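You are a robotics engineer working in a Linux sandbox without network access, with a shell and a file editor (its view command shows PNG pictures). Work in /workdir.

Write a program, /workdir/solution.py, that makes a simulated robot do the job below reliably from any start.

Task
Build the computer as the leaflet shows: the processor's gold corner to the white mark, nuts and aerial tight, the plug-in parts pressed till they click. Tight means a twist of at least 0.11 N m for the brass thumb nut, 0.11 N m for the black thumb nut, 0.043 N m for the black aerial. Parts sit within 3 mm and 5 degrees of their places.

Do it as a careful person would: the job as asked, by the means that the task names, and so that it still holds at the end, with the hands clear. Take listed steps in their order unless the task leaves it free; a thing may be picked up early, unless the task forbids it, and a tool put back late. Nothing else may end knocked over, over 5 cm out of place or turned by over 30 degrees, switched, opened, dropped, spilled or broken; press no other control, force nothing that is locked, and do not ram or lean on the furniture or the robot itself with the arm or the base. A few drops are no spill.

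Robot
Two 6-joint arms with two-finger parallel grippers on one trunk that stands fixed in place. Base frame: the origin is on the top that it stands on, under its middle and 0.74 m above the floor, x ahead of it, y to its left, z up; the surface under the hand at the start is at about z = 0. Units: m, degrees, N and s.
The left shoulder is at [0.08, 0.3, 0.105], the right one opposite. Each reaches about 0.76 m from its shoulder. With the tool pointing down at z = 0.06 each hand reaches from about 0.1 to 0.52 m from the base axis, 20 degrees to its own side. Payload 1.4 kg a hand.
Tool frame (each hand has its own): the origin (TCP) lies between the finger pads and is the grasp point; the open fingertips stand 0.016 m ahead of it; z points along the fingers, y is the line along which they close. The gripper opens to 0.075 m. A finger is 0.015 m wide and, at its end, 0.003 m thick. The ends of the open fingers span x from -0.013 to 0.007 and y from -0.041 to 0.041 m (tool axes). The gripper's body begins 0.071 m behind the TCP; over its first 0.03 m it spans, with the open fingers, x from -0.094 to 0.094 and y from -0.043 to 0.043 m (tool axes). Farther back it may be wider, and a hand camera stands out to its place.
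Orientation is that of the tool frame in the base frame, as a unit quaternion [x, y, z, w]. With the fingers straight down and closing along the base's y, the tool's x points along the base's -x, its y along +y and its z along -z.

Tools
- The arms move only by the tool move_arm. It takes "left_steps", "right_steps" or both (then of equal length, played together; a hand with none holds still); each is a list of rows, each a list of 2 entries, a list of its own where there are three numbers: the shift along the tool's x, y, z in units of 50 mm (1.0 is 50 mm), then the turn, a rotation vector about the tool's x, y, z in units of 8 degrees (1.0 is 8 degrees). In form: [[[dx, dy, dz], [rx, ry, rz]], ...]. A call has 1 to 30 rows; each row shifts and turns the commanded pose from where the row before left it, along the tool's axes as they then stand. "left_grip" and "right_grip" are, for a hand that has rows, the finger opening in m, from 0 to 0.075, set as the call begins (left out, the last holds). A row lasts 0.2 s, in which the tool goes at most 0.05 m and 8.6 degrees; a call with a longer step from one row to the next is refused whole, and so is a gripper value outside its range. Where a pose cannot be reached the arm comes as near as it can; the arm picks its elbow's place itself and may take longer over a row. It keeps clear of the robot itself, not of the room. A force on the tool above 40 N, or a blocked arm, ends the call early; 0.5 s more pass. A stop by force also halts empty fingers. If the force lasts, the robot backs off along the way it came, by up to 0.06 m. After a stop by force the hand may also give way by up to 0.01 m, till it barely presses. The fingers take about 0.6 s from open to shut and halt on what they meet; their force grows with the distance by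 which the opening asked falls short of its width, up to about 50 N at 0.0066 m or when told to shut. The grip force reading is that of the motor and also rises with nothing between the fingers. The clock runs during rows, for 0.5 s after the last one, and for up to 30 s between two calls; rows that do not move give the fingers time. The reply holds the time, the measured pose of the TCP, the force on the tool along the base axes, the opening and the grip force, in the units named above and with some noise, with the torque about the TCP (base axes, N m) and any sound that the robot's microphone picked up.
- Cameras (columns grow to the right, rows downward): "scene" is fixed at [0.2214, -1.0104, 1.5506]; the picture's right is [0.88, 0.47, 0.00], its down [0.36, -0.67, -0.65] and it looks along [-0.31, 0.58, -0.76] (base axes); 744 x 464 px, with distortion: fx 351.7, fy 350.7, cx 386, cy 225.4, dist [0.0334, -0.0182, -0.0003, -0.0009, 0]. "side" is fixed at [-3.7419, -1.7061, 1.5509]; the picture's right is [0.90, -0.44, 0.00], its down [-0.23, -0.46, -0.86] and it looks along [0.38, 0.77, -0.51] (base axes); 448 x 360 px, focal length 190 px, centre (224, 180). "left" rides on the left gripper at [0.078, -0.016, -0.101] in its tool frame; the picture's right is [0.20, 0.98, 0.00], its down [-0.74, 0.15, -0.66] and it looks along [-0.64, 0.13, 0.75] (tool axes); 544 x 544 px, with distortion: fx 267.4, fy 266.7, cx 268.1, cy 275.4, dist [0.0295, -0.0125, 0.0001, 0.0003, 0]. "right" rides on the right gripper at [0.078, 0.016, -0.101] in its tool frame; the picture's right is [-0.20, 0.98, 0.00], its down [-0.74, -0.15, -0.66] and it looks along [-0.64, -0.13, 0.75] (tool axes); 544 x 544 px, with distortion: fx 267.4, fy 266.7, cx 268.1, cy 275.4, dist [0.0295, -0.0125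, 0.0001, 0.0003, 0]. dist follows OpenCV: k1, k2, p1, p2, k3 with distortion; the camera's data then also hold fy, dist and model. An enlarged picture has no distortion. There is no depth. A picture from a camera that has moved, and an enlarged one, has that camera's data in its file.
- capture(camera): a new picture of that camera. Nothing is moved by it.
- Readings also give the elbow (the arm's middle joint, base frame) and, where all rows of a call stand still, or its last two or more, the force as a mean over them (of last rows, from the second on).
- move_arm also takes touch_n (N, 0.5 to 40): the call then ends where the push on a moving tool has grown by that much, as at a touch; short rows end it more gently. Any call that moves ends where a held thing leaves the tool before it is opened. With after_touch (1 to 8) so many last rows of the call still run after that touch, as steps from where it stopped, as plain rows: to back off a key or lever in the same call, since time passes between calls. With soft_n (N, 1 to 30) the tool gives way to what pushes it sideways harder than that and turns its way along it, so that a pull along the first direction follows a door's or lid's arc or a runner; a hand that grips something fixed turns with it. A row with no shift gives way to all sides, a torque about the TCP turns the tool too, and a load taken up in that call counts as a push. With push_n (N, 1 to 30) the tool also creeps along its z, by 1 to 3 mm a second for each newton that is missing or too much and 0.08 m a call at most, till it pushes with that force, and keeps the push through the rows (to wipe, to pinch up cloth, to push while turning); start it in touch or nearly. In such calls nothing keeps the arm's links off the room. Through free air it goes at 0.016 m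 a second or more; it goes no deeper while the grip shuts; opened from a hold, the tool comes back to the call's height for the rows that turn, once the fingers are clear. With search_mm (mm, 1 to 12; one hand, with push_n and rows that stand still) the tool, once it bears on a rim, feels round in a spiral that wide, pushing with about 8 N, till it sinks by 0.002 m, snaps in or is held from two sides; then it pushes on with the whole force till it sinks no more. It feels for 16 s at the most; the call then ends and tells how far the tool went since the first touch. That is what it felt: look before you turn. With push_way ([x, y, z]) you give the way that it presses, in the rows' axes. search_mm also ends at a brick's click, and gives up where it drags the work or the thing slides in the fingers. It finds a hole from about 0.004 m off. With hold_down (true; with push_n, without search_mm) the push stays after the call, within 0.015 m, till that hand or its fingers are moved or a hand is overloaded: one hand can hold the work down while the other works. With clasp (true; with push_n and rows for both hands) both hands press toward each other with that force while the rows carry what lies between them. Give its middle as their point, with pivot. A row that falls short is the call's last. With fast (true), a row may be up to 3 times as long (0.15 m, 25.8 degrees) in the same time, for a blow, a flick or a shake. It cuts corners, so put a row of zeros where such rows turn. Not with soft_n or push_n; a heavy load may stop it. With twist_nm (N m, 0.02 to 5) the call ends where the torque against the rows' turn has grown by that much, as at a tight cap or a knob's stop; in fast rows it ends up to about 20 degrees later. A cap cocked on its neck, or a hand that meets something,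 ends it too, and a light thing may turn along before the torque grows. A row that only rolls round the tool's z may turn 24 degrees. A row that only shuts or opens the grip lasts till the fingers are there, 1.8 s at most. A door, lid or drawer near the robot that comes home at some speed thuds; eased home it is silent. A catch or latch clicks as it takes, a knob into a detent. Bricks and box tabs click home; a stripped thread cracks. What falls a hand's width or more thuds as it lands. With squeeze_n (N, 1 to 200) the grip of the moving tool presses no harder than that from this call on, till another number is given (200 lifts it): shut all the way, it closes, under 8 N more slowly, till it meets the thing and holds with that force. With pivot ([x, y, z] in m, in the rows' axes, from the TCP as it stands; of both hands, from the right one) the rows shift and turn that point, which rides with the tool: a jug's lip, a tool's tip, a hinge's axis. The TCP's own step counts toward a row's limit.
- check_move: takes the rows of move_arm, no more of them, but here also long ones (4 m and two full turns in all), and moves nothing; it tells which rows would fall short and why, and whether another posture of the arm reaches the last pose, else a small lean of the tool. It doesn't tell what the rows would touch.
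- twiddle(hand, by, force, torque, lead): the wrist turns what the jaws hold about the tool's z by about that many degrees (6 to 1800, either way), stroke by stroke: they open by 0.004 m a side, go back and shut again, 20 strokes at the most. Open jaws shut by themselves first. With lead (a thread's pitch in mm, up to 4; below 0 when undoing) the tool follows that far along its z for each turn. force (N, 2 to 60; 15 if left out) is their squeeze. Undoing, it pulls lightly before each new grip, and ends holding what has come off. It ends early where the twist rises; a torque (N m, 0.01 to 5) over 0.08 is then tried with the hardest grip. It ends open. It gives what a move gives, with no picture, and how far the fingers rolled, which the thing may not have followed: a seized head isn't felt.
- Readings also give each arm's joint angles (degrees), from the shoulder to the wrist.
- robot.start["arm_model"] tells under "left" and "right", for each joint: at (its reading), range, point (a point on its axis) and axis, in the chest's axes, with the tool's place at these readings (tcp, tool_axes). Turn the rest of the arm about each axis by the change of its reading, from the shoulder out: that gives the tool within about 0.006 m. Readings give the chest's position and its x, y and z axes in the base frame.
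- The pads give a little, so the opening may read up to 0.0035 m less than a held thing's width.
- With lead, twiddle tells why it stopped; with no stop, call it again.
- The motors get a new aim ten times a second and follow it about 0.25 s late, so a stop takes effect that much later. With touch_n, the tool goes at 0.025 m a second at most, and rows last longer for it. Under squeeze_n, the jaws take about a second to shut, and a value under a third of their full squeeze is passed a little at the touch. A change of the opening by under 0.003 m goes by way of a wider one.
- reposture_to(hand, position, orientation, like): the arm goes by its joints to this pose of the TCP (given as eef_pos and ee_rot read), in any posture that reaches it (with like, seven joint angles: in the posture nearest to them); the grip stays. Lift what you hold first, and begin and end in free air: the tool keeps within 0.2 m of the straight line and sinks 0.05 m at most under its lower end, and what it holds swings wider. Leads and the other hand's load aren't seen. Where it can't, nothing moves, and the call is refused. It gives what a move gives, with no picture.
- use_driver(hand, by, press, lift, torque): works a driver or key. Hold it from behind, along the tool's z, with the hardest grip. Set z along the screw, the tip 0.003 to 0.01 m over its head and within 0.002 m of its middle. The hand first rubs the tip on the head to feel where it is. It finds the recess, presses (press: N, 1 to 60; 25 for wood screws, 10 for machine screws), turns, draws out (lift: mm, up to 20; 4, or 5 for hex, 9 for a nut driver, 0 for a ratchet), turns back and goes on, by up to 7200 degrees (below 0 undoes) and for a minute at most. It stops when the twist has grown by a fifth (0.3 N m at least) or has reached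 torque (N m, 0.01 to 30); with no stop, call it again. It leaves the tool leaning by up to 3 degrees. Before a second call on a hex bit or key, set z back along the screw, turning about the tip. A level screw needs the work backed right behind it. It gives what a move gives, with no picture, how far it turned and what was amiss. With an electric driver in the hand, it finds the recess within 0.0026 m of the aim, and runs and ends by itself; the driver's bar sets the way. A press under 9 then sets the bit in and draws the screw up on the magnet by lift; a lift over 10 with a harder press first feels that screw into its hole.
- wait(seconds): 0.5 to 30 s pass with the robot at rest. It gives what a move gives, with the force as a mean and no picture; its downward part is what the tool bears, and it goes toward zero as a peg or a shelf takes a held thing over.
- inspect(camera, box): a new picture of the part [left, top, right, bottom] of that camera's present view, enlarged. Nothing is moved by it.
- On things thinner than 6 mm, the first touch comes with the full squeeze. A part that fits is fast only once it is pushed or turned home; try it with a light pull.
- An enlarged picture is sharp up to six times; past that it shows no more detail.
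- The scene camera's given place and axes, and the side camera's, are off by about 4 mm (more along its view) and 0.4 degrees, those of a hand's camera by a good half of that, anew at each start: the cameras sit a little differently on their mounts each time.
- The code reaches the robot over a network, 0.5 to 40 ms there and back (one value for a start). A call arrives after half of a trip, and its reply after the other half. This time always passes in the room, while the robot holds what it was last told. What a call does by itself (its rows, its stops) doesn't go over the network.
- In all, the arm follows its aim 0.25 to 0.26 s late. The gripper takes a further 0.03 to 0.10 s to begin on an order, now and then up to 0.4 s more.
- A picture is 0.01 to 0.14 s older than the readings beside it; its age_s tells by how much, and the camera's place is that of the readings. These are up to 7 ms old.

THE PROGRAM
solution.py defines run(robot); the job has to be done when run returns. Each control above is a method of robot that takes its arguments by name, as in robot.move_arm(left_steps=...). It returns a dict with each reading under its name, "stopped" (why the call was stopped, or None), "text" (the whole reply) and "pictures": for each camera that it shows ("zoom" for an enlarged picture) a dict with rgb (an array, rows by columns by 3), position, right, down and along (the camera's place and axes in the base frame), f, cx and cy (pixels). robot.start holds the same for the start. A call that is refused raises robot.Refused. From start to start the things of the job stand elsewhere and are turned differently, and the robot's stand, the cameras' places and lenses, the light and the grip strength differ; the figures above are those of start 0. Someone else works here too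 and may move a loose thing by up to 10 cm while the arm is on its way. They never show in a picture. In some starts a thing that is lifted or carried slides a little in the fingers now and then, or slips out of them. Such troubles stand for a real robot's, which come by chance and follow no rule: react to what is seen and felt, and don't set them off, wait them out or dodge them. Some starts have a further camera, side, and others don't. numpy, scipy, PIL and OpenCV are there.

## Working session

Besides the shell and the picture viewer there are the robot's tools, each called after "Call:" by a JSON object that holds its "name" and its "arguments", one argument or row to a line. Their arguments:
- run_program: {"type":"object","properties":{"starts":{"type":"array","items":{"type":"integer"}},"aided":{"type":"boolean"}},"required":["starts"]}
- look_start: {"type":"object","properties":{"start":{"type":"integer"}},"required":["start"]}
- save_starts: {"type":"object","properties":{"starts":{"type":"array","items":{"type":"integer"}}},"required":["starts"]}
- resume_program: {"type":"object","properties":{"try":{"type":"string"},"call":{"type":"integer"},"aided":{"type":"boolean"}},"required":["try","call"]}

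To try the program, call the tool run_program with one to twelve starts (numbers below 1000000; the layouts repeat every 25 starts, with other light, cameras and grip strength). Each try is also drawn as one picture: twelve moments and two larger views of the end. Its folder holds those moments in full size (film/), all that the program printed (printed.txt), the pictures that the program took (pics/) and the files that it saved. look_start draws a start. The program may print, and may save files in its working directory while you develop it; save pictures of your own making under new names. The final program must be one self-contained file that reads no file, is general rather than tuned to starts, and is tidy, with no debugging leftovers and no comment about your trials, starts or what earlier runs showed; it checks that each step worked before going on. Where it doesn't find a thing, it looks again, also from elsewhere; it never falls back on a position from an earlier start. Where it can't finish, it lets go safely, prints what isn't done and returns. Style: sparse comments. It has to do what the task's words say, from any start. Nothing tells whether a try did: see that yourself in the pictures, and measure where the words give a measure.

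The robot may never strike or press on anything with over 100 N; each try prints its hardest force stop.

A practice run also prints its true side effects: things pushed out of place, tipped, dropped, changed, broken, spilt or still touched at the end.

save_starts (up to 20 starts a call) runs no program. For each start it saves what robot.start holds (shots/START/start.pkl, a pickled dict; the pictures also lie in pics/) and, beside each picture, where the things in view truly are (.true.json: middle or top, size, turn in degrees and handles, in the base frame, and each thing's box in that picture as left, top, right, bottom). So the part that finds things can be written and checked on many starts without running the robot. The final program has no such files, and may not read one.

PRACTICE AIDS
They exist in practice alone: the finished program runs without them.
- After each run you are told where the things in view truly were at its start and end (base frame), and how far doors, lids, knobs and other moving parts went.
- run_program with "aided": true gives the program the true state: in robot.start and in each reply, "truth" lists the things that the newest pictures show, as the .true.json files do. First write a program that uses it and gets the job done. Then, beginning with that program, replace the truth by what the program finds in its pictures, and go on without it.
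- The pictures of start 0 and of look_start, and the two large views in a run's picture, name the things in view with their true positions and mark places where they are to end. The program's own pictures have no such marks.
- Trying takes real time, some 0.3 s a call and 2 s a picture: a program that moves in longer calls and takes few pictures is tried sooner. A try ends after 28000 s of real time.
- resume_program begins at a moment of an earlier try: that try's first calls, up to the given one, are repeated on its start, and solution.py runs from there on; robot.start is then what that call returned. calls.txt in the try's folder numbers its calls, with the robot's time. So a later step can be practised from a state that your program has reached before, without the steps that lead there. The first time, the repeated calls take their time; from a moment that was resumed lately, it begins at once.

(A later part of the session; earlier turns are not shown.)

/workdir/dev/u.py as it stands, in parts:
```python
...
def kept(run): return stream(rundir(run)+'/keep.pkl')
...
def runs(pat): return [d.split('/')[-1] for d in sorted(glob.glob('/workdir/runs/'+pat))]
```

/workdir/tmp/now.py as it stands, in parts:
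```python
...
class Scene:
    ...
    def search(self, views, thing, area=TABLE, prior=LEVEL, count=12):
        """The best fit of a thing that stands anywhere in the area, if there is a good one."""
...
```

```bash
cd /workdir; cat tmp/gb.txt; pgrep -f gb.py; sed -i 's/    x_probe(job, int.*/    job.survey()/' dev/x_drop.py; python dev/build.py --x dev/x_drop.py x_drop; ./py <<'E'
import re
for r in sorted(runs('023*'),key=lambda r:kept(r)[0]['bearing'])[::2]:
    K=[k for k in kept(r) if k['tag']=='self']; print('bearing',K[0]['bearing']); T={}
    for k in K:
        part,text=k['out'][-1]; m=re.search(r'row (\d+): ([^;]*)',text)
        T[k['lean'],k['twist']]=f"{part[int(m.group(1))-1]+6}"+('' if 'meet' in m.group(2) else '?') if m else f'{part[-1]}*'
    for lean in (-44, -36, -28, -20, -10, 0, 20, 45): print(lean,':',*[T.get((lean,t),'-') for t in range(-120,121,20)])
E
```

```text
637 785
reach 1.2 3.274486002389447
reach 0.7 1.6084451964174706
7182
bearing -55
-44 : 176 146 128 116 104 98 86 80 86 92 98 92 104
-36 : 176 146 128 116 104 98 92 92 98 98 92 98 110
-28 : 176 146 128 122 110 98 104 110 110 104 86 98 116
-20 : 176 146 128 122 110 104 116 128 122 104 92 104 122
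-10 : 176 140 122 122 116 110 140 146 134 92 104 116 128
0 : 152 140 122 122 122 122 164 164 134 104 110 122 128
20 : - 128 122 122 128 158 206 200 140 116 128 128 -
45 : - - 176* 122 140 152 206 206 206 158 176* - -
bearing -40
-44 : 170 140 116 104 86 80 74 80 86 92 98 92 104
-36 : 170 140 116 104 92 80 86 92 98 98 92 92 110
-28 : 170 140 116 104 92 86 104 110 110 104 86 98 116
-20 : 170 134 110 104 98 92 122 122 122 104 92 104 122
-10 : 170 134 110 98 98 110 140 146 134 92 98 104 128
0 : 134 128 110 104 98 122 164 164 134 104 104 110 128
20 : - 110 116 122 116 158 206 200 140 116 110 110 -
45 : - - 176* 122 134 152 206 206 206 140 176* - -
bearing 5
-44 : 128 92 68 56 56 68 74 80 86 92 98 104 146
-36 : 128 98 74 62 62 74 86 92 98 98 98 110 146
-28 : 128 110 86 62 62 86 104 110 110 104 86 104 146
-20 : 128 110 98 80 68 92 116 122 122 104 92 104 140
-10 : 128 110 104 92 80 110 140 146 134 92 98 104 134
0 : 128 110 110 104 92 122 164 164 134 104 104 110 128
20 : - 110 116 122 116 158 206 200 140 116 110 110 -
45 : - - 176* 128 152 194 206 206 176 122 176* - -
bearing 35
-44 : 116 86 62 56 56 68 74 80 86 98 116 140 176
-36 : 122 98 74 56 56 74 86 92 98 104 116 140 176
-28 : 122 110 86 62 62 86 104 110 110 104 116 140 176
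-20 : 128 110 98 80 68 92 116 122 122 104 110 140 170
-10 : 128 110 104 92 80 104 140 146 134 98 110 134 170
0 : 128 110 110 104 92 122 164 164 134 104 110 122 128
20 : - 110 116 122 116 158 206 206 140 116 110 110 -
45 : - - 176* 128 176 206 206 206 140 122 176* - -
```

Call:
{"name": "run_program", "arguments": {
  "starts": [1,4,5,8,10,12,14,16,18,21],
  "aided": true
}}

```text
start 1: the program ran to its end; ended at 523 s after 366 calls; force stops 0; side effects: none; picture: runs/024_start1/film.png
truly, at the start (base frame, m): main board middle [0.415, 0.258, 0.05], turned -88.0 degrees; processor middle [0.356, 0.468, 0.018], turned 26.0 degrees; heat sink middle [0.13, 0.171, 0.02], turned -34.0 degrees; power supply middle [0.16, -0.19, 0.023], turned -22.0 degrees; memory stick middle [0.417, -0.219, 0.025], turned -85.0 degrees; disk drive middle [0.491, -0.317, 0.058], turned -85.0 degrees; black thumb nut middle [0.289, -0.416, 0.008], turned -112.0 degrees; memory stick middle [0.42, -0.255, 0.025], turned -85.0 degrees; disk drive middle [0.45, -0.32, 0.058], turned -85.0 degrees; cooling fan middle [0.231, 0.251, 0.008], turned -92.0 degrees; network card middle [0.402, -0.324, 0.039], turned -85.0 degrees; orange boot stick middle [0.36, -0.302, 0.034], turned -85.0 degrees; black aerial middle [0.364, -0.352, 0.058], turned -85.0 degrees; parts stand middle [0.422, -0.285, 0.013], turned -85.0 degrees; pink block middle [0.356, 0.468, 0.008], turned -64.0 degrees; computer frame middle [0.35, 0.0, 0.016], turned -90.0 degrees
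truly, at the end (base frame, m): main board middle [0.351, 0.054, 0.046], turned -90.0 degrees; processor middle [0.356, 0.468, 0.018], turned 26.0 degrees; heat sink middle [0.269, 0.35, 0.02], turned 99.0 degrees; power supply middle [0.16, -0.19, 0.023], turned -22.0 degrees; black thumb nut middle [0.212, -0.363, 0.008], turned -62.0 degrees; memory stick middle [0.404, -0.099, 0.025], turned -126.0 degrees; disk drive middle [0.493, -0.316, 0.058], turned -85.0 degrees; brass thumb nut middle [0.224, -0.302, 0.01], turned -90.0 degrees; black thumb nut middle [0.377, -0.325, 0.016], turned -85.0 degrees; memory stick middle [0.421, -0.255, 0.025], turned -85.0 degrees; disk drive middle [0.366, -0.187, 0.052], turned -85.0 degrees; cooling fan middle [0.263, 0.231, 0.008], turned -66.0 degrees; network card middle [0.403, -0.324, 0.039], turned -85.0 degrees; orange boot stick middle [0.361, -0.303, 0.034], turned -85.0 degrees; black aerial middle [0.419, -0.283, 0.058], turned -72.0 degrees; board rest middle [0.415, 0.258, 0.011], turned -88.0 degrees
ution.py", line 1697, in _steps2
    if n.startswith('x_'): globals()[n](job)
                           ~~~~~~~~~~~~^^^^^
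  File "solution.py", line 1756, in x_drop
    raise SystemError
SystemError

start 4: the program ran to its end; ended at 509 s after 379 calls; force stops 0; side effects: none; picture: runs/024_start4/film.png
truly, at the start (base frame, m): main board middle [0.393, 0.271, 0.05], turned -90.0 degrees; processor middle [0.36, 0.431, 0.018], turned 35.0 degrees; heat sink middle [0.197, 0.247, 0.02], turned 28.0 degrees; black thumb nut middle [0.291, -0.352, 0.008], turned -86.0 degrees; memory stick middle [0.422, -0.216, 0.025], turned -93.0 degrees; disk drive middle [0.483, -0.323, 0.058], turned -93.0 degrees; black thumb nut middle [0.387, -0.445, 0.008], turned -111.0 degrees; memory stick middle [0.42, -0.252, 0.025], turned -93.0 degrees; disk drive middle [0.441, -0.321, 0.058], turned -93.0 degrees; cooling fan middle [0.228, 0.379, 0.008], turned -84.0 degrees; network card middle [0.393, -0.317, 0.039], turned -93.0 degrees; orange boot stick middle [0.354, -0.29, 0.034], turned -93.0 degrees; black aerial middle [0.352, -0.34, 0.058], turned -93.0 degrees; parts stand middle [0.419, -0.282, 0.013], turned -93.0 degrees; pink block middle [0.36, 0.431, 0.008], turned -55.0 degrees; computer frame middle [0.35, 0.0, 0.016], turned -90.0 degrees
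truly, at the end (base frame, m): main board middle [0.35, 0.054, 0.046], turned -90.0 degrees; heat sink middle [0.25, 0.221, 0.02], turned 34.0 degrees; power supply middle [0.159, -0.134, 0.023], turned -29.0 degrees; brass thumb nut middle [0.419, -0.234, 0.025], turned 19.0 degrees; black thumb nut middle [0.291, -0.352, 0.008], turned -86.0 degrees; memory stick middle [0.408, -0.16, 0.007], turned 90.0 degrees; disk drive middle [0.483, -0.323, 0.058], turned -93.0 degrees; brass thumb nut middle [0.183, -0.265, 0.008], turned -62.0 degrees; black thumb nut middle [0.429, -0.395, 0.008], turned -98.0 degrees; memory stick middle [0.421, -0.252, 0.025], turned -93.0 degrees; disk drive middle [0.41, -0.326, 0.043], turned -2.0 degrees; cooling fan middle [0.333, 0.274, 0.022], turned -131.0 degrees; network card middle [0.394, -0.318, 0.039], turned -93.0 degrees; orange boot stick middle [0.355, -0.29, 0.034], turned -93.0 degrees; black aerial middle [0.426, -0.311, 0.019], turned 179.0 degrees; board rest middle [0.393, 0.271, 0.011], turned -90.0 degrees
ution.py", line 1697, in _steps2
    if n.startswith('x_'): globals()[n](job)
                           ~~~~~~~~~~~~^^^^^
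  File "solution.py", line 1756, in x_drop
    raise SystemError
SystemError

start 5: the program ran to its end; ended at 561 s after 383 calls; force stops 0; side effects: none; picture: runs/024_start5/film.png
truly, at the start (base frame, m): main board middle [0.437, 0.279, 0.05], turned -88.0 degrees; processor middle [0.305, 0.458, 0.018], turned 0.0 degrees; memory stick middle [0.395, -0.214, 0.025], turned -78.0 degrees; disk drive middle [0.481, -0.302, 0.058], turned -78.0 degrees; black thumb nut middle [0.292, -0.443, 0.008], turned -82.0 degrees; memory stick middle [0.402, -0.249, 0.025], turned -78.0 degrees; disk drive middle [0.44, -0.311, 0.058], turned -78.0 degrees; cooling fan middle [0.255, 0.347, 0.008], turned -65.0 degrees; network card middle [0.393, -0.319, 0.039], turned -78.0 degrees; orange boot stick middle [0.348, -0.303, 0.034], turned -78.0 degrees; black aerial middle [0.359, -0.352, 0.058], turned -78.0 degrees; board rest middle [0.437, 0.279, 0.011], turned -88.0 degrees; parts stand middle [0.409, -0.278, 0.013], turned -78.0 degrees; pink block middle [0.305, 0.458, 0.008], turned -90.0 degrees; computer frame middle [0.35, 0.0, 0.016], turned -90.0 degrees; masking tape middle [0.66, 0.5, 0.013], turned -90.0 degrees
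truly, at the end (base frame, m): main board middle [0.349, 0.055, 0.046], turned -90.0 degrees; processor middle [0.377, 0.269, 0.008], turned 84.0 degrees; heat sink middle [0.276, 0.222, 0.02], turned 69.0 degrees; power supply middle [0.158, -0.193, 0.023], turned 35.0 degrees; brass thumb nut middle [0.234, -0.364, 0.008], turned -111.0 degrees; memory stick middle [0.396, -0.214, 0.025], turned -78.0 degrees; disk drive middle [0.482, -0.302, 0.058], turned -78.0 degrees; brass thumb nut middle [0.213, -0.399, 0.008], turned -59.0 degrees; black thumb nut middle [0.415, -0.298, 0.017], turned 174.0 degrees; memory stick middle [0.387, -0.095, 0.025], turned -8.0 degrees; disk drive middle [0.451, -0.373, 0.052], turned 102.0 degrees; cooling fan middle [0.255, 0.347, 0.008], turned -65.0 degrees; network card middle [0.394, -0.319, 0.039], turned -78.0 degrees; black aerial middle [0.52, -0.045, 0.006], turned 25.0 degrees; board rest middle [0.437, 0.279, 0.011], turned -88.0 degrees; computer frame middle [0.35, 0.0, 0.016], turned -90.0 degrees
ution.py", line 1697, in _steps2
    if n.startswith('x_'): globals()[n](job)
                           ~~~~~~~~~~~~^^^^^
  File "solution.py", line 1756, in x_drop
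    raise SystemError
SystemError

start 8: the program ran to its end; ended at 463 s after 341 calls; force stops 0; side effects: none; picture: runs/024_start8/film.png
truly, at the start (base frame, m): main board middle [0.426, 0.277, 0.05], turned -88.0 degrees; processor middle [0.312, 0.466, 0.018], turned -25.0 degrees; heat sink middle [0.141, 0.187, 0.02], turned -27.0 degrees; power supply middle [0.125, -0.153, 0.023], turned -11.0 degrees; memory stick middle [0.41, -0.239, 0.025], turned -94.0 degrees; disk drive middle [0.469, -0.348, 0.058], turned -94.0 degrees; black thumb nut middle [0.344, -0.441, 0.008], turned -125.0 degrees; memory stick middle [0.408, -0.275, 0.025], turned -94.0 degrees; disk drive middle [0.427, -0.345, 0.058], turned -94.0 degrees; cooling fan middle [0.203, 0.393, 0.008], turned -69.0 degrees; network card middle [0.38, -0.341, 0.039], turned -94.0 degrees; orange boot stick middle [0.341, -0.313, 0.034], turned -94.0 degrees; black aerial middle [0.338, -0.363, 0.058], turned -94.0 degrees; parts stand middle [0.406, -0.305, 0.013], turned -94.0 degrees; board rest middle [0.426, 0.277, 0.011], turned -88.0 degrees; pink block middle [0.312, 0.466, 0.008], turned -115.0 degrees
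truly, at the end (base frame, m): main board middle [0.35, 0.055, 0.046], turned -90.0 degrees; heat sink middle [0.141, 0.187, 0.02], turned -27.0 degrees; power supply middle [0.125, -0.153, 0.023], turned -11.0 degrees; memory stick middle [0.411, -0.239, 0.025], turned -94.0 degrees; disk drive middle [0.323, -0.175, 0.01], turned -85.0 degrees; black thumb nut middle [0.456, -0.31, 0.018], turned -95.0 degrees; memory stick middle [0.409, -0.275, 0.025], turned -94.0 degrees; disk drive middle [0.428, -0.345, 0.058], turned -94.0 degrees; cooling fan middle [0.343, 0.269, 0.012], turned -131.0 degrees; network card middle [0.38, -0.146, 0.019], turned 101.0 degrees; orange boot stick middle [0.342, -0.313, 0.034], turned -94.0 degrees; black aerial middle [0.339, -0.363, 0.058], turned -94.0 degrees; board rest middle [0.426, 0.277, 0.011], turned -88.0 degrees; computer frame middle [0.35, 0.0, 0.016], turned -90.0 degrees; parts stand middle [0.407, -0.305, 0.013], turned -94.0 degrees; masking tape middle [0.66, 0.5, 0.013], turned -90.0 degrees
ution.py", line 1697, in _steps2
    if n.startswith('x_'): globals()[n](job)
                           ~~~~~~~~~~~~^^^^^
  File "solution.py", line 1756, in x_drop
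    raise SystemError
SystemError

start 10: the program ran to its end; ended at 674 s after 465 calls; force stops 0; side effects: none; picture: runs/024_start10/film.png
truly, at the start (base frame, m): main board middle [0.416, 0.265, 0.05], turned -82.0 degrees; processor middle [0.386, 0.453, 0.018], turned 4.0 degrees; heat sink middle [0.168, 0.205, 0.02], turned 35.0 degrees; power supply middle [0.185, -0.174, 0.023], turned 1.0 degrees; memory stick middle [0.411, -0.258, 0.025], turned -93.0 degrees; disk drive middle [0.471, -0.365, 0.058], turned -93.0 degrees; black thumb nut middle [0.28, -0.376, 0.008], turned -100.0 degrees; memory stick middle [0.409, -0.294, 0.025], turned -93.0 degrees; disk drive middle [0.43, -0.363, 0.058], turned -93.0 degrees; cooling fan middle [0.208, 0.383, 0.008], turned -79.0 degrees; network card middle [0.382, -0.36, 0.039], turned -93.0 degrees; orange boot stick middle [0.343, -0.333, 0.034], turned -93.0 degrees; black aerial middle [0.34, -0.383, 0.058], turned -93.0 degrees; parts stand middle [0.407, -0.324, 0.013], turned -93.0 degrees; pink block middle [0.386, 0.453, 0.008], turned -86.0 degrees; computer frame middle [0.35, 0.0, 0.016], turned -90.0 degrees
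truly, at the end (base frame, m): main board middle [0.35, 0.055, 0.046], turned -90.0 degrees; processor middle [0.386, 0.453, 0.018], turned 4.0 degrees; heat sink middle [0.286, 0.386, 0.024], turned 107.0 degrees; power supply middle [0.185, -0.174, 0.023], turned 1.0 degrees; memory stick middle [0.411, -0.259, 0.025], turned -93.0 degrees; disk drive middle [0.436, -0.096, 0.026], turned -2.0 degrees; black thumb nut middle [0.293, -0.369, 0.008], turned -94.0 degrees; memory stick middle [0.41, -0.295, 0.025], turned -93.0 degrees; disk drive middle [0.43, -0.363, 0.058], turned -93.0 degrees; cooling fan middle [0.229, 0.394, 0.008], turned -79.0 degrees; network card middle [0.323, -0.16, 0.024], turned -164.0 degrees; orange boot stick middle [0.344, -0.334, 0.034], turned -93.0 degrees; black aerial middle [0.377, -0.519, 0.005], turned 111.0 degrees; board rest middle [0.415, 0.265, 0.011], turned -82.0 degrees; parts stand middle [0.408, -0.325, 0.013], turned -93.0 degrees; computer frame middle [0.35, 0.0, 0.016], turned -90.0 degrees
ution.py", line 1697, in _steps2
    if n.startswith('x_'): globals()[n](job)
                           ~~~~~~~~~~~~^^^^^
  File "solution.py", line 1756, in x_drop
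    raise SystemError
SystemError

start 12: the program ran to its end; ended at 473 s after 348 calls; force stops 0; side effects: none; picture: runs/024_start12/film.png
truly, at the start (base frame, m): main board middle [0.42, 0.273, 0.05], turned -96.0 degrees; processor middle [0.322, 0.465, 0.018], turned 4.0 degrees; heat sink middle [0.187, 0.239, 0.02], turned 2.0 degrees; power supply middle [0.197, -0.159, 0.023], turned -6.0 degrees; memory stick middle [0.415, -0.226, 0.025], turned -83.0 degrees; disk drive middle [0.493, -0.321, 0.058], turned -83.0 degrees; black thumb nut middle [0.29, -0.287, 0.008], turned -82.0 degrees; memory stick middle [0.419, -0.261, 0.025], turned -83.0 degrees; disk drive middle [0.451, -0.326, 0.058], turned -83.0 degrees; cooling fan middle [0.271, 0.386, 0.008], turned -95.0 degrees; network card middle [0.404, -0.331, 0.039], turned -83.0 degrees; orange boot stick middle [0.361, -0.311, 0.034], turned -83.0 degrees; black aerial middle [0.367, -0.36, 0.058], turned -83.0 degrees; parts stand middle [0.423, -0.291, 0.013], turned -83.0 degrees; pink block middle [0.322, 0.465, 0.008], turned -86.0 degrees; computer frame middle [0.35, 0.0, 0.016], turned -90.0 degrees
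truly, at the end (base frame, m): main board middle [0.35, 0.055, 0.046], turned -90.0 degrees; processor middle [0.319, 0.463, 0.018], turned 4.0 degrees; heat sink middle [0.23, 0.219, 0.02], turned 2.0 degrees; power supply middle [0.197, -0.159, 0.023], turned -6.0 degrees; memory stick middle [0.415, -0.227, 0.025], turned -83.0 degrees; disk drive middle [0.345, -0.129, 0.071], turned -88.0 degrees; memory stick middle [0.42, -0.262, 0.025], turned -83.0 degrees; disk drive middle [0.452, -0.326, 0.058], turned -83.0 degrees; cooling fan middle [0.271, 0.386, 0.008], turned -95.0 degrees; network card middle [0.359, -0.277, 0.032], turned 0.0 degrees; orange boot stick middle [0.319, -0.329, 0.004], turned -140.0 degrees; black aerial middle [0.431, -0.438, 0.005], turned -69.0 degrees; pink block middle [0.322, 0.465, 0.008], turned -86.0 degrees; board rest middle [0.42, 0.273, 0.011], turned -96.0 degrees; parts stand middle [0.424, -0.292, 0.013], turned -83.0 degrees; masking tape middle [0.66, 0.5, 0.013], turned -90.0 degrees
ution.py", line 1697, in _steps2
    if n.startswith('x_'): globals()[n](job)
                           ~~~~~~~~~~~~^^^^^
  File "solution.py", line 1756, in x_drop
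    raise SystemError
SystemError

start 14: the program ran to its end; ended at 529 s after 378 calls; force stops 0; side effects: none; picture: runs/024_start14/film.png
truly, at the start (base frame, m): main board middle [0.416, 0.276, 0.05], turned -98.0 degrees; processor middle [0.325, 0.447, 0.018], turned -36.0 degrees; heat sink middle [0.129, 0.119, 0.02], turned -30.0 degrees; power supply middle [0.156, -0.179, 0.023], turned 27.0 degrees; memory stick middle [0.451, -0.258, 0.025], turned -100.0 degrees; disk drive middle [0.498, -0.372, 0.058], turned -100.0 degrees; black thumb nut middle [0.279, -0.354, 0.008], turned -117.0 degrees; memory stick middle [0.444, -0.294, 0.025], turned -100.0 degrees; disk drive middle [0.457, -0.365, 0.058], turned -100.0 degrees; cooling fan middle [0.219, 0.326, 0.008], turned -127.0 degrees; network card middle [0.41, -0.356, 0.039], turned -100.0 degrees; orange boot stick middle [0.374, -0.324, 0.034], turned -100.0 degrees; black aerial middle [0.366, -0.374, 0.058], turned -100.0 degrees; board rest middle [0.416, 0.276, 0.011], turned -98.0 degrees; parts stand middle [0.439, -0.323, 0.013], turned -100.0 degrees; pink block middle [0.325, 0.447, 0.008], turned -126.0 degrees
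truly, at the end (base frame, m): main board middle [0.349, 0.056, 0.046], turned -90.0 degrees; processor middle [0.387, 0.292, 0.008], turned -57.0 degrees; heat sink middle [0.129, 0.119, 0.02], turned -30.0 degrees; power supply middle [0.156, -0.179, 0.023], turned 27.0 degrees; memory stick middle [0.435, -0.11, 0.024], turned -180.0 degrees; disk drive middle [0.499, -0.372, 0.058], turned -100.0 degrees; brass thumb nut middle [0.237, -0.386, 0.008], turned -97.0 degrees; black thumb nut middle [0.281, -0.338, 0.01], turned 168.0 degrees; memory stick middle [0.445, -0.294, 0.025], turned -100.0 degrees; disk drive middle [0.429, -0.36, 0.06], turned -100.0 degrees; cooling fan middle [0.292, 0.293, 0.008], turned -140.0 degrees; network card middle [0.41, -0.356, 0.039], turned -100.0 degrees; orange boot stick middle [0.374, -0.325, 0.034], turned -100.0 degrees; black aerial middle [0.317, -0.306, 0.01], turned 104.0 degrees; board rest middle [0.416, 0.276, 0.011], turned -98.0 degrees; pink block middle [0.325, 0.447, 0.008], turned -126.0 degrees
ution.py", line 1697, in _steps2
    if n.startswith('x_'): globals()[n](job)
                           ~~~~~~~~~~~~^^^^^
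  File "solution.py", line 1756, in x_drop
    raise SystemError
SystemError

start 16: the program ran to its end; ended at 512 s after 343 calls; force stops 0; side effects: none; picture: runs/024_start16/film.png
truly, at the start (base frame, m): main board middle [0.404, 0.273, 0.05], turned -85.0 degrees; processor middle [0.362, 0.448, 0.018], turned -18.0 degrees; heat sink middle [0.177, 0.153, 0.02], turned -29.0 degrees; power supply middle [0.155, -0.099, 0.023], turned -3.0 degrees; memory stick middle [0.41, -0.212, 0.025], turned -86.0 degrees; disk drive middle [0.483, -0.311, 0.058], turned -86.0 degrees; memory stick middle [0.413, -0.248, 0.025], turned -86.0 degrees; disk drive middle [0.441, -0.314, 0.058], turned -86.0 degrees; cooling fan middle [0.224, 0.36, 0.008], turned -81.0 degrees; network card middle [0.394, -0.316, 0.039], turned -86.0 degrees; orange boot stick middle [0.352, -0.294, 0.034], turned -86.0 degrees; black aerial middle [0.355, -0.344, 0.058], turned -86.0 degrees; board rest middle [0.404, 0.273, 0.011], turned -85.0 degrees; parts stand middle [0.415, -0.278, 0.013], turned -86.0 degrees; pink block middle [0.362, 0.448, 0.008], turned -108.0 degrees; computer frame middle [0.35, 0.0, 0.016], turned -90.0 degrees
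truly, at the end (base frame, m): main board middle [0.351, 0.054, 0.046], turned -90.0 degrees; heat sink middle [0.276, 0.102, 0.047], turned 41.0 degrees; power supply middle [0.155, -0.099, 0.023], turned -3.0 degrees; brass thumb nut middle [0.205, -0.252, 0.008], turned -128.0 degrees; black thumb nut middle [0.238, -0.203, 0.008], turned -50.0 degrees; memory stick middle [0.411, -0.211, 0.025], turned -86.0 degrees; disk drive middle [0.489, -0.31, 0.059], turned -86.0 degrees; brass thumb nut middle [0.292, -0.415, 0.008], turned -82.0 degrees; memory stick middle [0.414, -0.247, 0.025], turned -86.0 degrees; disk drive middle [0.447, -0.294, 0.053], turned -87.0 degrees; cooling fan middle [0.376, 0.174, 0.015], turned -85.0 degrees; network card middle [0.395, -0.316, 0.039], turned -86.0 degrees; orange boot stick middle [0.483, -0.078, 0.004], turned -83.0 degrees; black aerial middle [0.397, -0.474, 0.005], turned -78.0 degrees; computer frame middle [0.35, 0.0, 0.016], turned -90.0 degrees; board rest middle [0.404, 0.273, 0.011], turned -85.0 degrees
ution.py", line 1697, in _steps2
    if n.startswith('x_'): globals()[n](job)
                           ~~~~~~~~~~~~^^^^^
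  File "solution.py", line 1756, in x_drop
    raise SystemError
SystemError

start 18: the program ran to its end; ended at 480 s after 327 calls; force stops 0; side effects: none; picture: runs/024_start18/film.png
truly, at the start (base frame, m): main board middle [0.424, 0.261, 0.05], turned -91.0 degrees; processor middle [0.339, 0.463, 0.018], turned -11.0 degrees; heat sink middle [0.168, 0.206, 0.02], turned -16.0 degrees; power supply middle [0.188, -0.176, 0.023], turned 5.0 degrees; memory stick middle [0.434, -0.21, 0.025], turned -97.0 degrees; disk drive middle [0.486, -0.322, 0.058], turned -97.0 degrees; brass thumb nut middle [0.347, -0.422, 0.008], turned -63.0 degrees; memory stick middle [0.429, -0.246, 0.025], turned -97.0 degrees; disk drive middle [0.445, -0.316, 0.058], turned -97.0 degrees; cooling fan middle [0.217, 0.334, 0.008], turned -98.0 degrees; network card middle [0.397, -0.309, 0.039], turned -97.0 degrees; orange boot stick middle [0.361, -0.28, 0.034], turned -97.0 degrees; black aerial middle [0.354, -0.329, 0.058], turned -97.0 degrees; parts stand middle [0.426, -0.276, 0.013], turned -97.0 degrees; board rest middle [0.424, 0.261, 0.011], turned -91.0 degrees; pink block middle [0.339, 0.463, 0.008], turned -101.0 degrees
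truly, at the end (base frame, m): main board middle [0.351, 0.054, 0.046], turned -90.0 degrees; heat sink middle [0.203, 0.17, 0.02], turned -16.0 degrees; power supply middle [0.188, -0.176, 0.023], turned 5.0 degrees; memory stick middle [0.434, -0.21, 0.025], turned -97.0 degrees; disk drive middle [0.487, -0.322, 0.058], turned -97.0 degrees; brass thumb nut middle [0.347, -0.422, 0.008], turned -63.0 degrees; black thumb nut middle [0.304, -0.425, 0.008], turned -59.0 degrees; memory stick middle [0.43, -0.246, 0.025], turned -97.0 degrees; disk drive middle [0.445, -0.316, 0.058], turned -97.0 degrees; cooling fan middle [0.217, 0.334, 0.008], turned -98.0 degrees; network card middle [0.389, -0.147, 0.018], turned -105.0 degrees; orange boot stick middle [0.339, -0.276, 0.013], turned -97.0 degrees; black aerial middle [0.355, -0.329, 0.058], turned -97.0 degrees; computer frame middle [0.35, 0.0, 0.016], turned -90.0 degrees; board rest middle [0.424, 0.261, 0.011], turned -91.0 degrees; parts stand middle [0.426, -0.276, 0.013], turned -97.0 degrees
ution.py", line 1697, in _steps2
    if n.startswith('x_'): globals()[n](job)
                           ~~~~~~~~~~~~^^^^^
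  File "solution.py", line 1756, in x_drop
    raise SystemError
SystemError

start 21: the program ran to its end; ended at 607 s after 422 calls; force stops 0; side effects: none; picture: runs/024_start21/film.png
truly, at the start (base frame, m): main board middle [0.427, 0.265, 0.05], turned -88.0 degrees; processor middle [0.454, 0.456, 0.018], turned -28.0 degrees; power supply middle [0.191, -0.107, 0.023], turned -1.0 degrees; black thumb nut middle [0.303, -0.29, 0.008], turned -63.0 degrees; memory stick middle [0.433, -0.255, 0.025], turned -87.0 degrees; disk drive middle [0.504, -0.355, 0.058], turned -87.0 degrees; memory stick middle [0.435, -0.291, 0.025], turned -87.0 degrees; disk drive middle [0.463, -0.357, 0.058], turned -87.0 degrees; cooling fan middle [0.187, 0.377, 0.008], turned -88.0 degrees; network card middle [0.415, -0.359, 0.039], turned -87.0 degrees; orange boot stick middle [0.373, -0.336, 0.034], turned -87.0 degrees; black aerial middle [0.376, -0.386, 0.058], turned -87.0 degrees; board rest middle [0.427, 0.265, 0.011], turned -88.0 degrees; parts stand middle [0.436, -0.321, 0.013], turned -87.0 degrees; pink block middle [0.454, 0.456, 0.008], turned -118.0 degrees; computer frame middle [0.35, 0.0, 0.016], turned -90.0 degrees
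truly, at the end (base frame, m): main board middle [0.351, 0.055, 0.046], turned -90.0 degrees; heat sink middle [0.178, 0.221, 0.02], turned 2.0 degrees; power supply middle [0.191, -0.107, 0.023], turned -1.0 degrees; memory stick middle [0.433, -0.255, 0.025], turned -87.0 degrees; disk drive middle [0.505, -0.355, 0.058], turned -87.0 degrees; brass thumb nut middle [0.239, -0.326, 0.008], turned -101.0 degrees; black thumb nut middle [0.198, -0.365, 0.008], turned -90.0 degrees; memory stick middle [0.435, -0.291, 0.025], turned -87.0 degrees; disk drive middle [0.463, -0.357, 0.058], turned -87.0 degrees; cooling fan middle [0.297, 0.206, 0.008], turned 55.0 degrees; network card middle [0.443, -0.236, 0.034], turned -86.0 degrees; orange boot stick middle [0.475, -0.128, 0.004], turned 127.0 degrees; black aerial middle [0.376, -0.387, 0.058], turned -87.0 degrees; board rest middle [0.428, 0.265, 0.011], turned -88.0 degrees; computer frame middle [0.35, 0.0, 0.016], turned -90.0 degrees; parts stand middle [0.437, -0.321, 0.013], turned -87.0 degrees
ution.py", line 1697, in _steps2
    if n.startswith('x_'): globals()[n](job)
                           ~~~~~~~~~~~~^^^^^
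  File "solution.py", line 1756, in x_drop
    raise SystemError
SystemError
```

```bash
cd /workdir; cat tmp/gb.txt; grep -h -o 'fell short[^|]*' runs/0[12]*/log.txt | cut -c1-200 | sort | uniq -c | sort -rn | head -5
```

```text
637 785
reach 1.2 3.274486002389447
reach 0.7 1.6084451964174706
reach 0.4 1.0030563833322237
```

```bash
cd /workdir && pgrep -af gb.py; cat tmp/gb.txt | tail -80; wc -l src/*.py; ls dev runs | head -150
```

```text
637 785
reach 1.2 3.274486002389447
reach 0.7 1.6084451964174706
reach 0.4 1.0030563833322237
   89 src/a_geo.py
  148 src/b_shape.py
  150 src/c_things.py
  234 src/d_vision.py
  127 src/e_chain.py
  259 src/f_arm.py
  135 src/g_scene.py
  283 src/h_work.py
  147 src/i_screw.py
   74 src/j_job.py
 1646 total
dev:
_e.py
base0.py
base1.py
build.py
cover.py
ed.py
errfit.py
errfit2.py
errfit3.py
g_board.py
g_finger.py
g_frame.py
g_parts.py
g_stand.py
gb.py
kin0.py
lg
lint.py
logger.py
mont.py
obs.py
pr.py
t1.py
t2.py
t3.py
t4.py
t_choose.py
t_fit.py
t_survey.py
u.py
x_drop.py
x_nut.py
x_opts.py
x_self.py

runs:
003_start4
004_start0
005_start0
006_start0
007_start0
007_start1
007_start2
008_start1
008_start20
008_start4
009_start1
010_start1
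010_start4
011_start1
012_start1
013_start0
013_start2
013_start3
013_start5
013_start6
013_start7
014_start0
015_start0
016_start0
016_start2
016_start3
016_start5
016_start6
016_start7
017_start0
017_start2
017_start3
017_start5
017_start6
017_start7
018_start0
019_start0
020_start0
020_start11
020_start2
020_start26
020_start29
020_start3
020_start33
020_start34
020_start37
020_start38
020_start6
020_start7
021_start0
021_start2
021_start3
022_start0
022_start11
022_start2
022_start26
022_start31
022_start34
022_start38
022_start40
022_start42
022_start44
022_start46
022_start48
023_start1
023_start10
023_start12
023_start14
023_start16
023_start4
023_start5
023_start8
024_start1
024_start10
024_start12
024_start14
024_start16
024_start18
024_start21
024_start4
024_start5
024_start8
```

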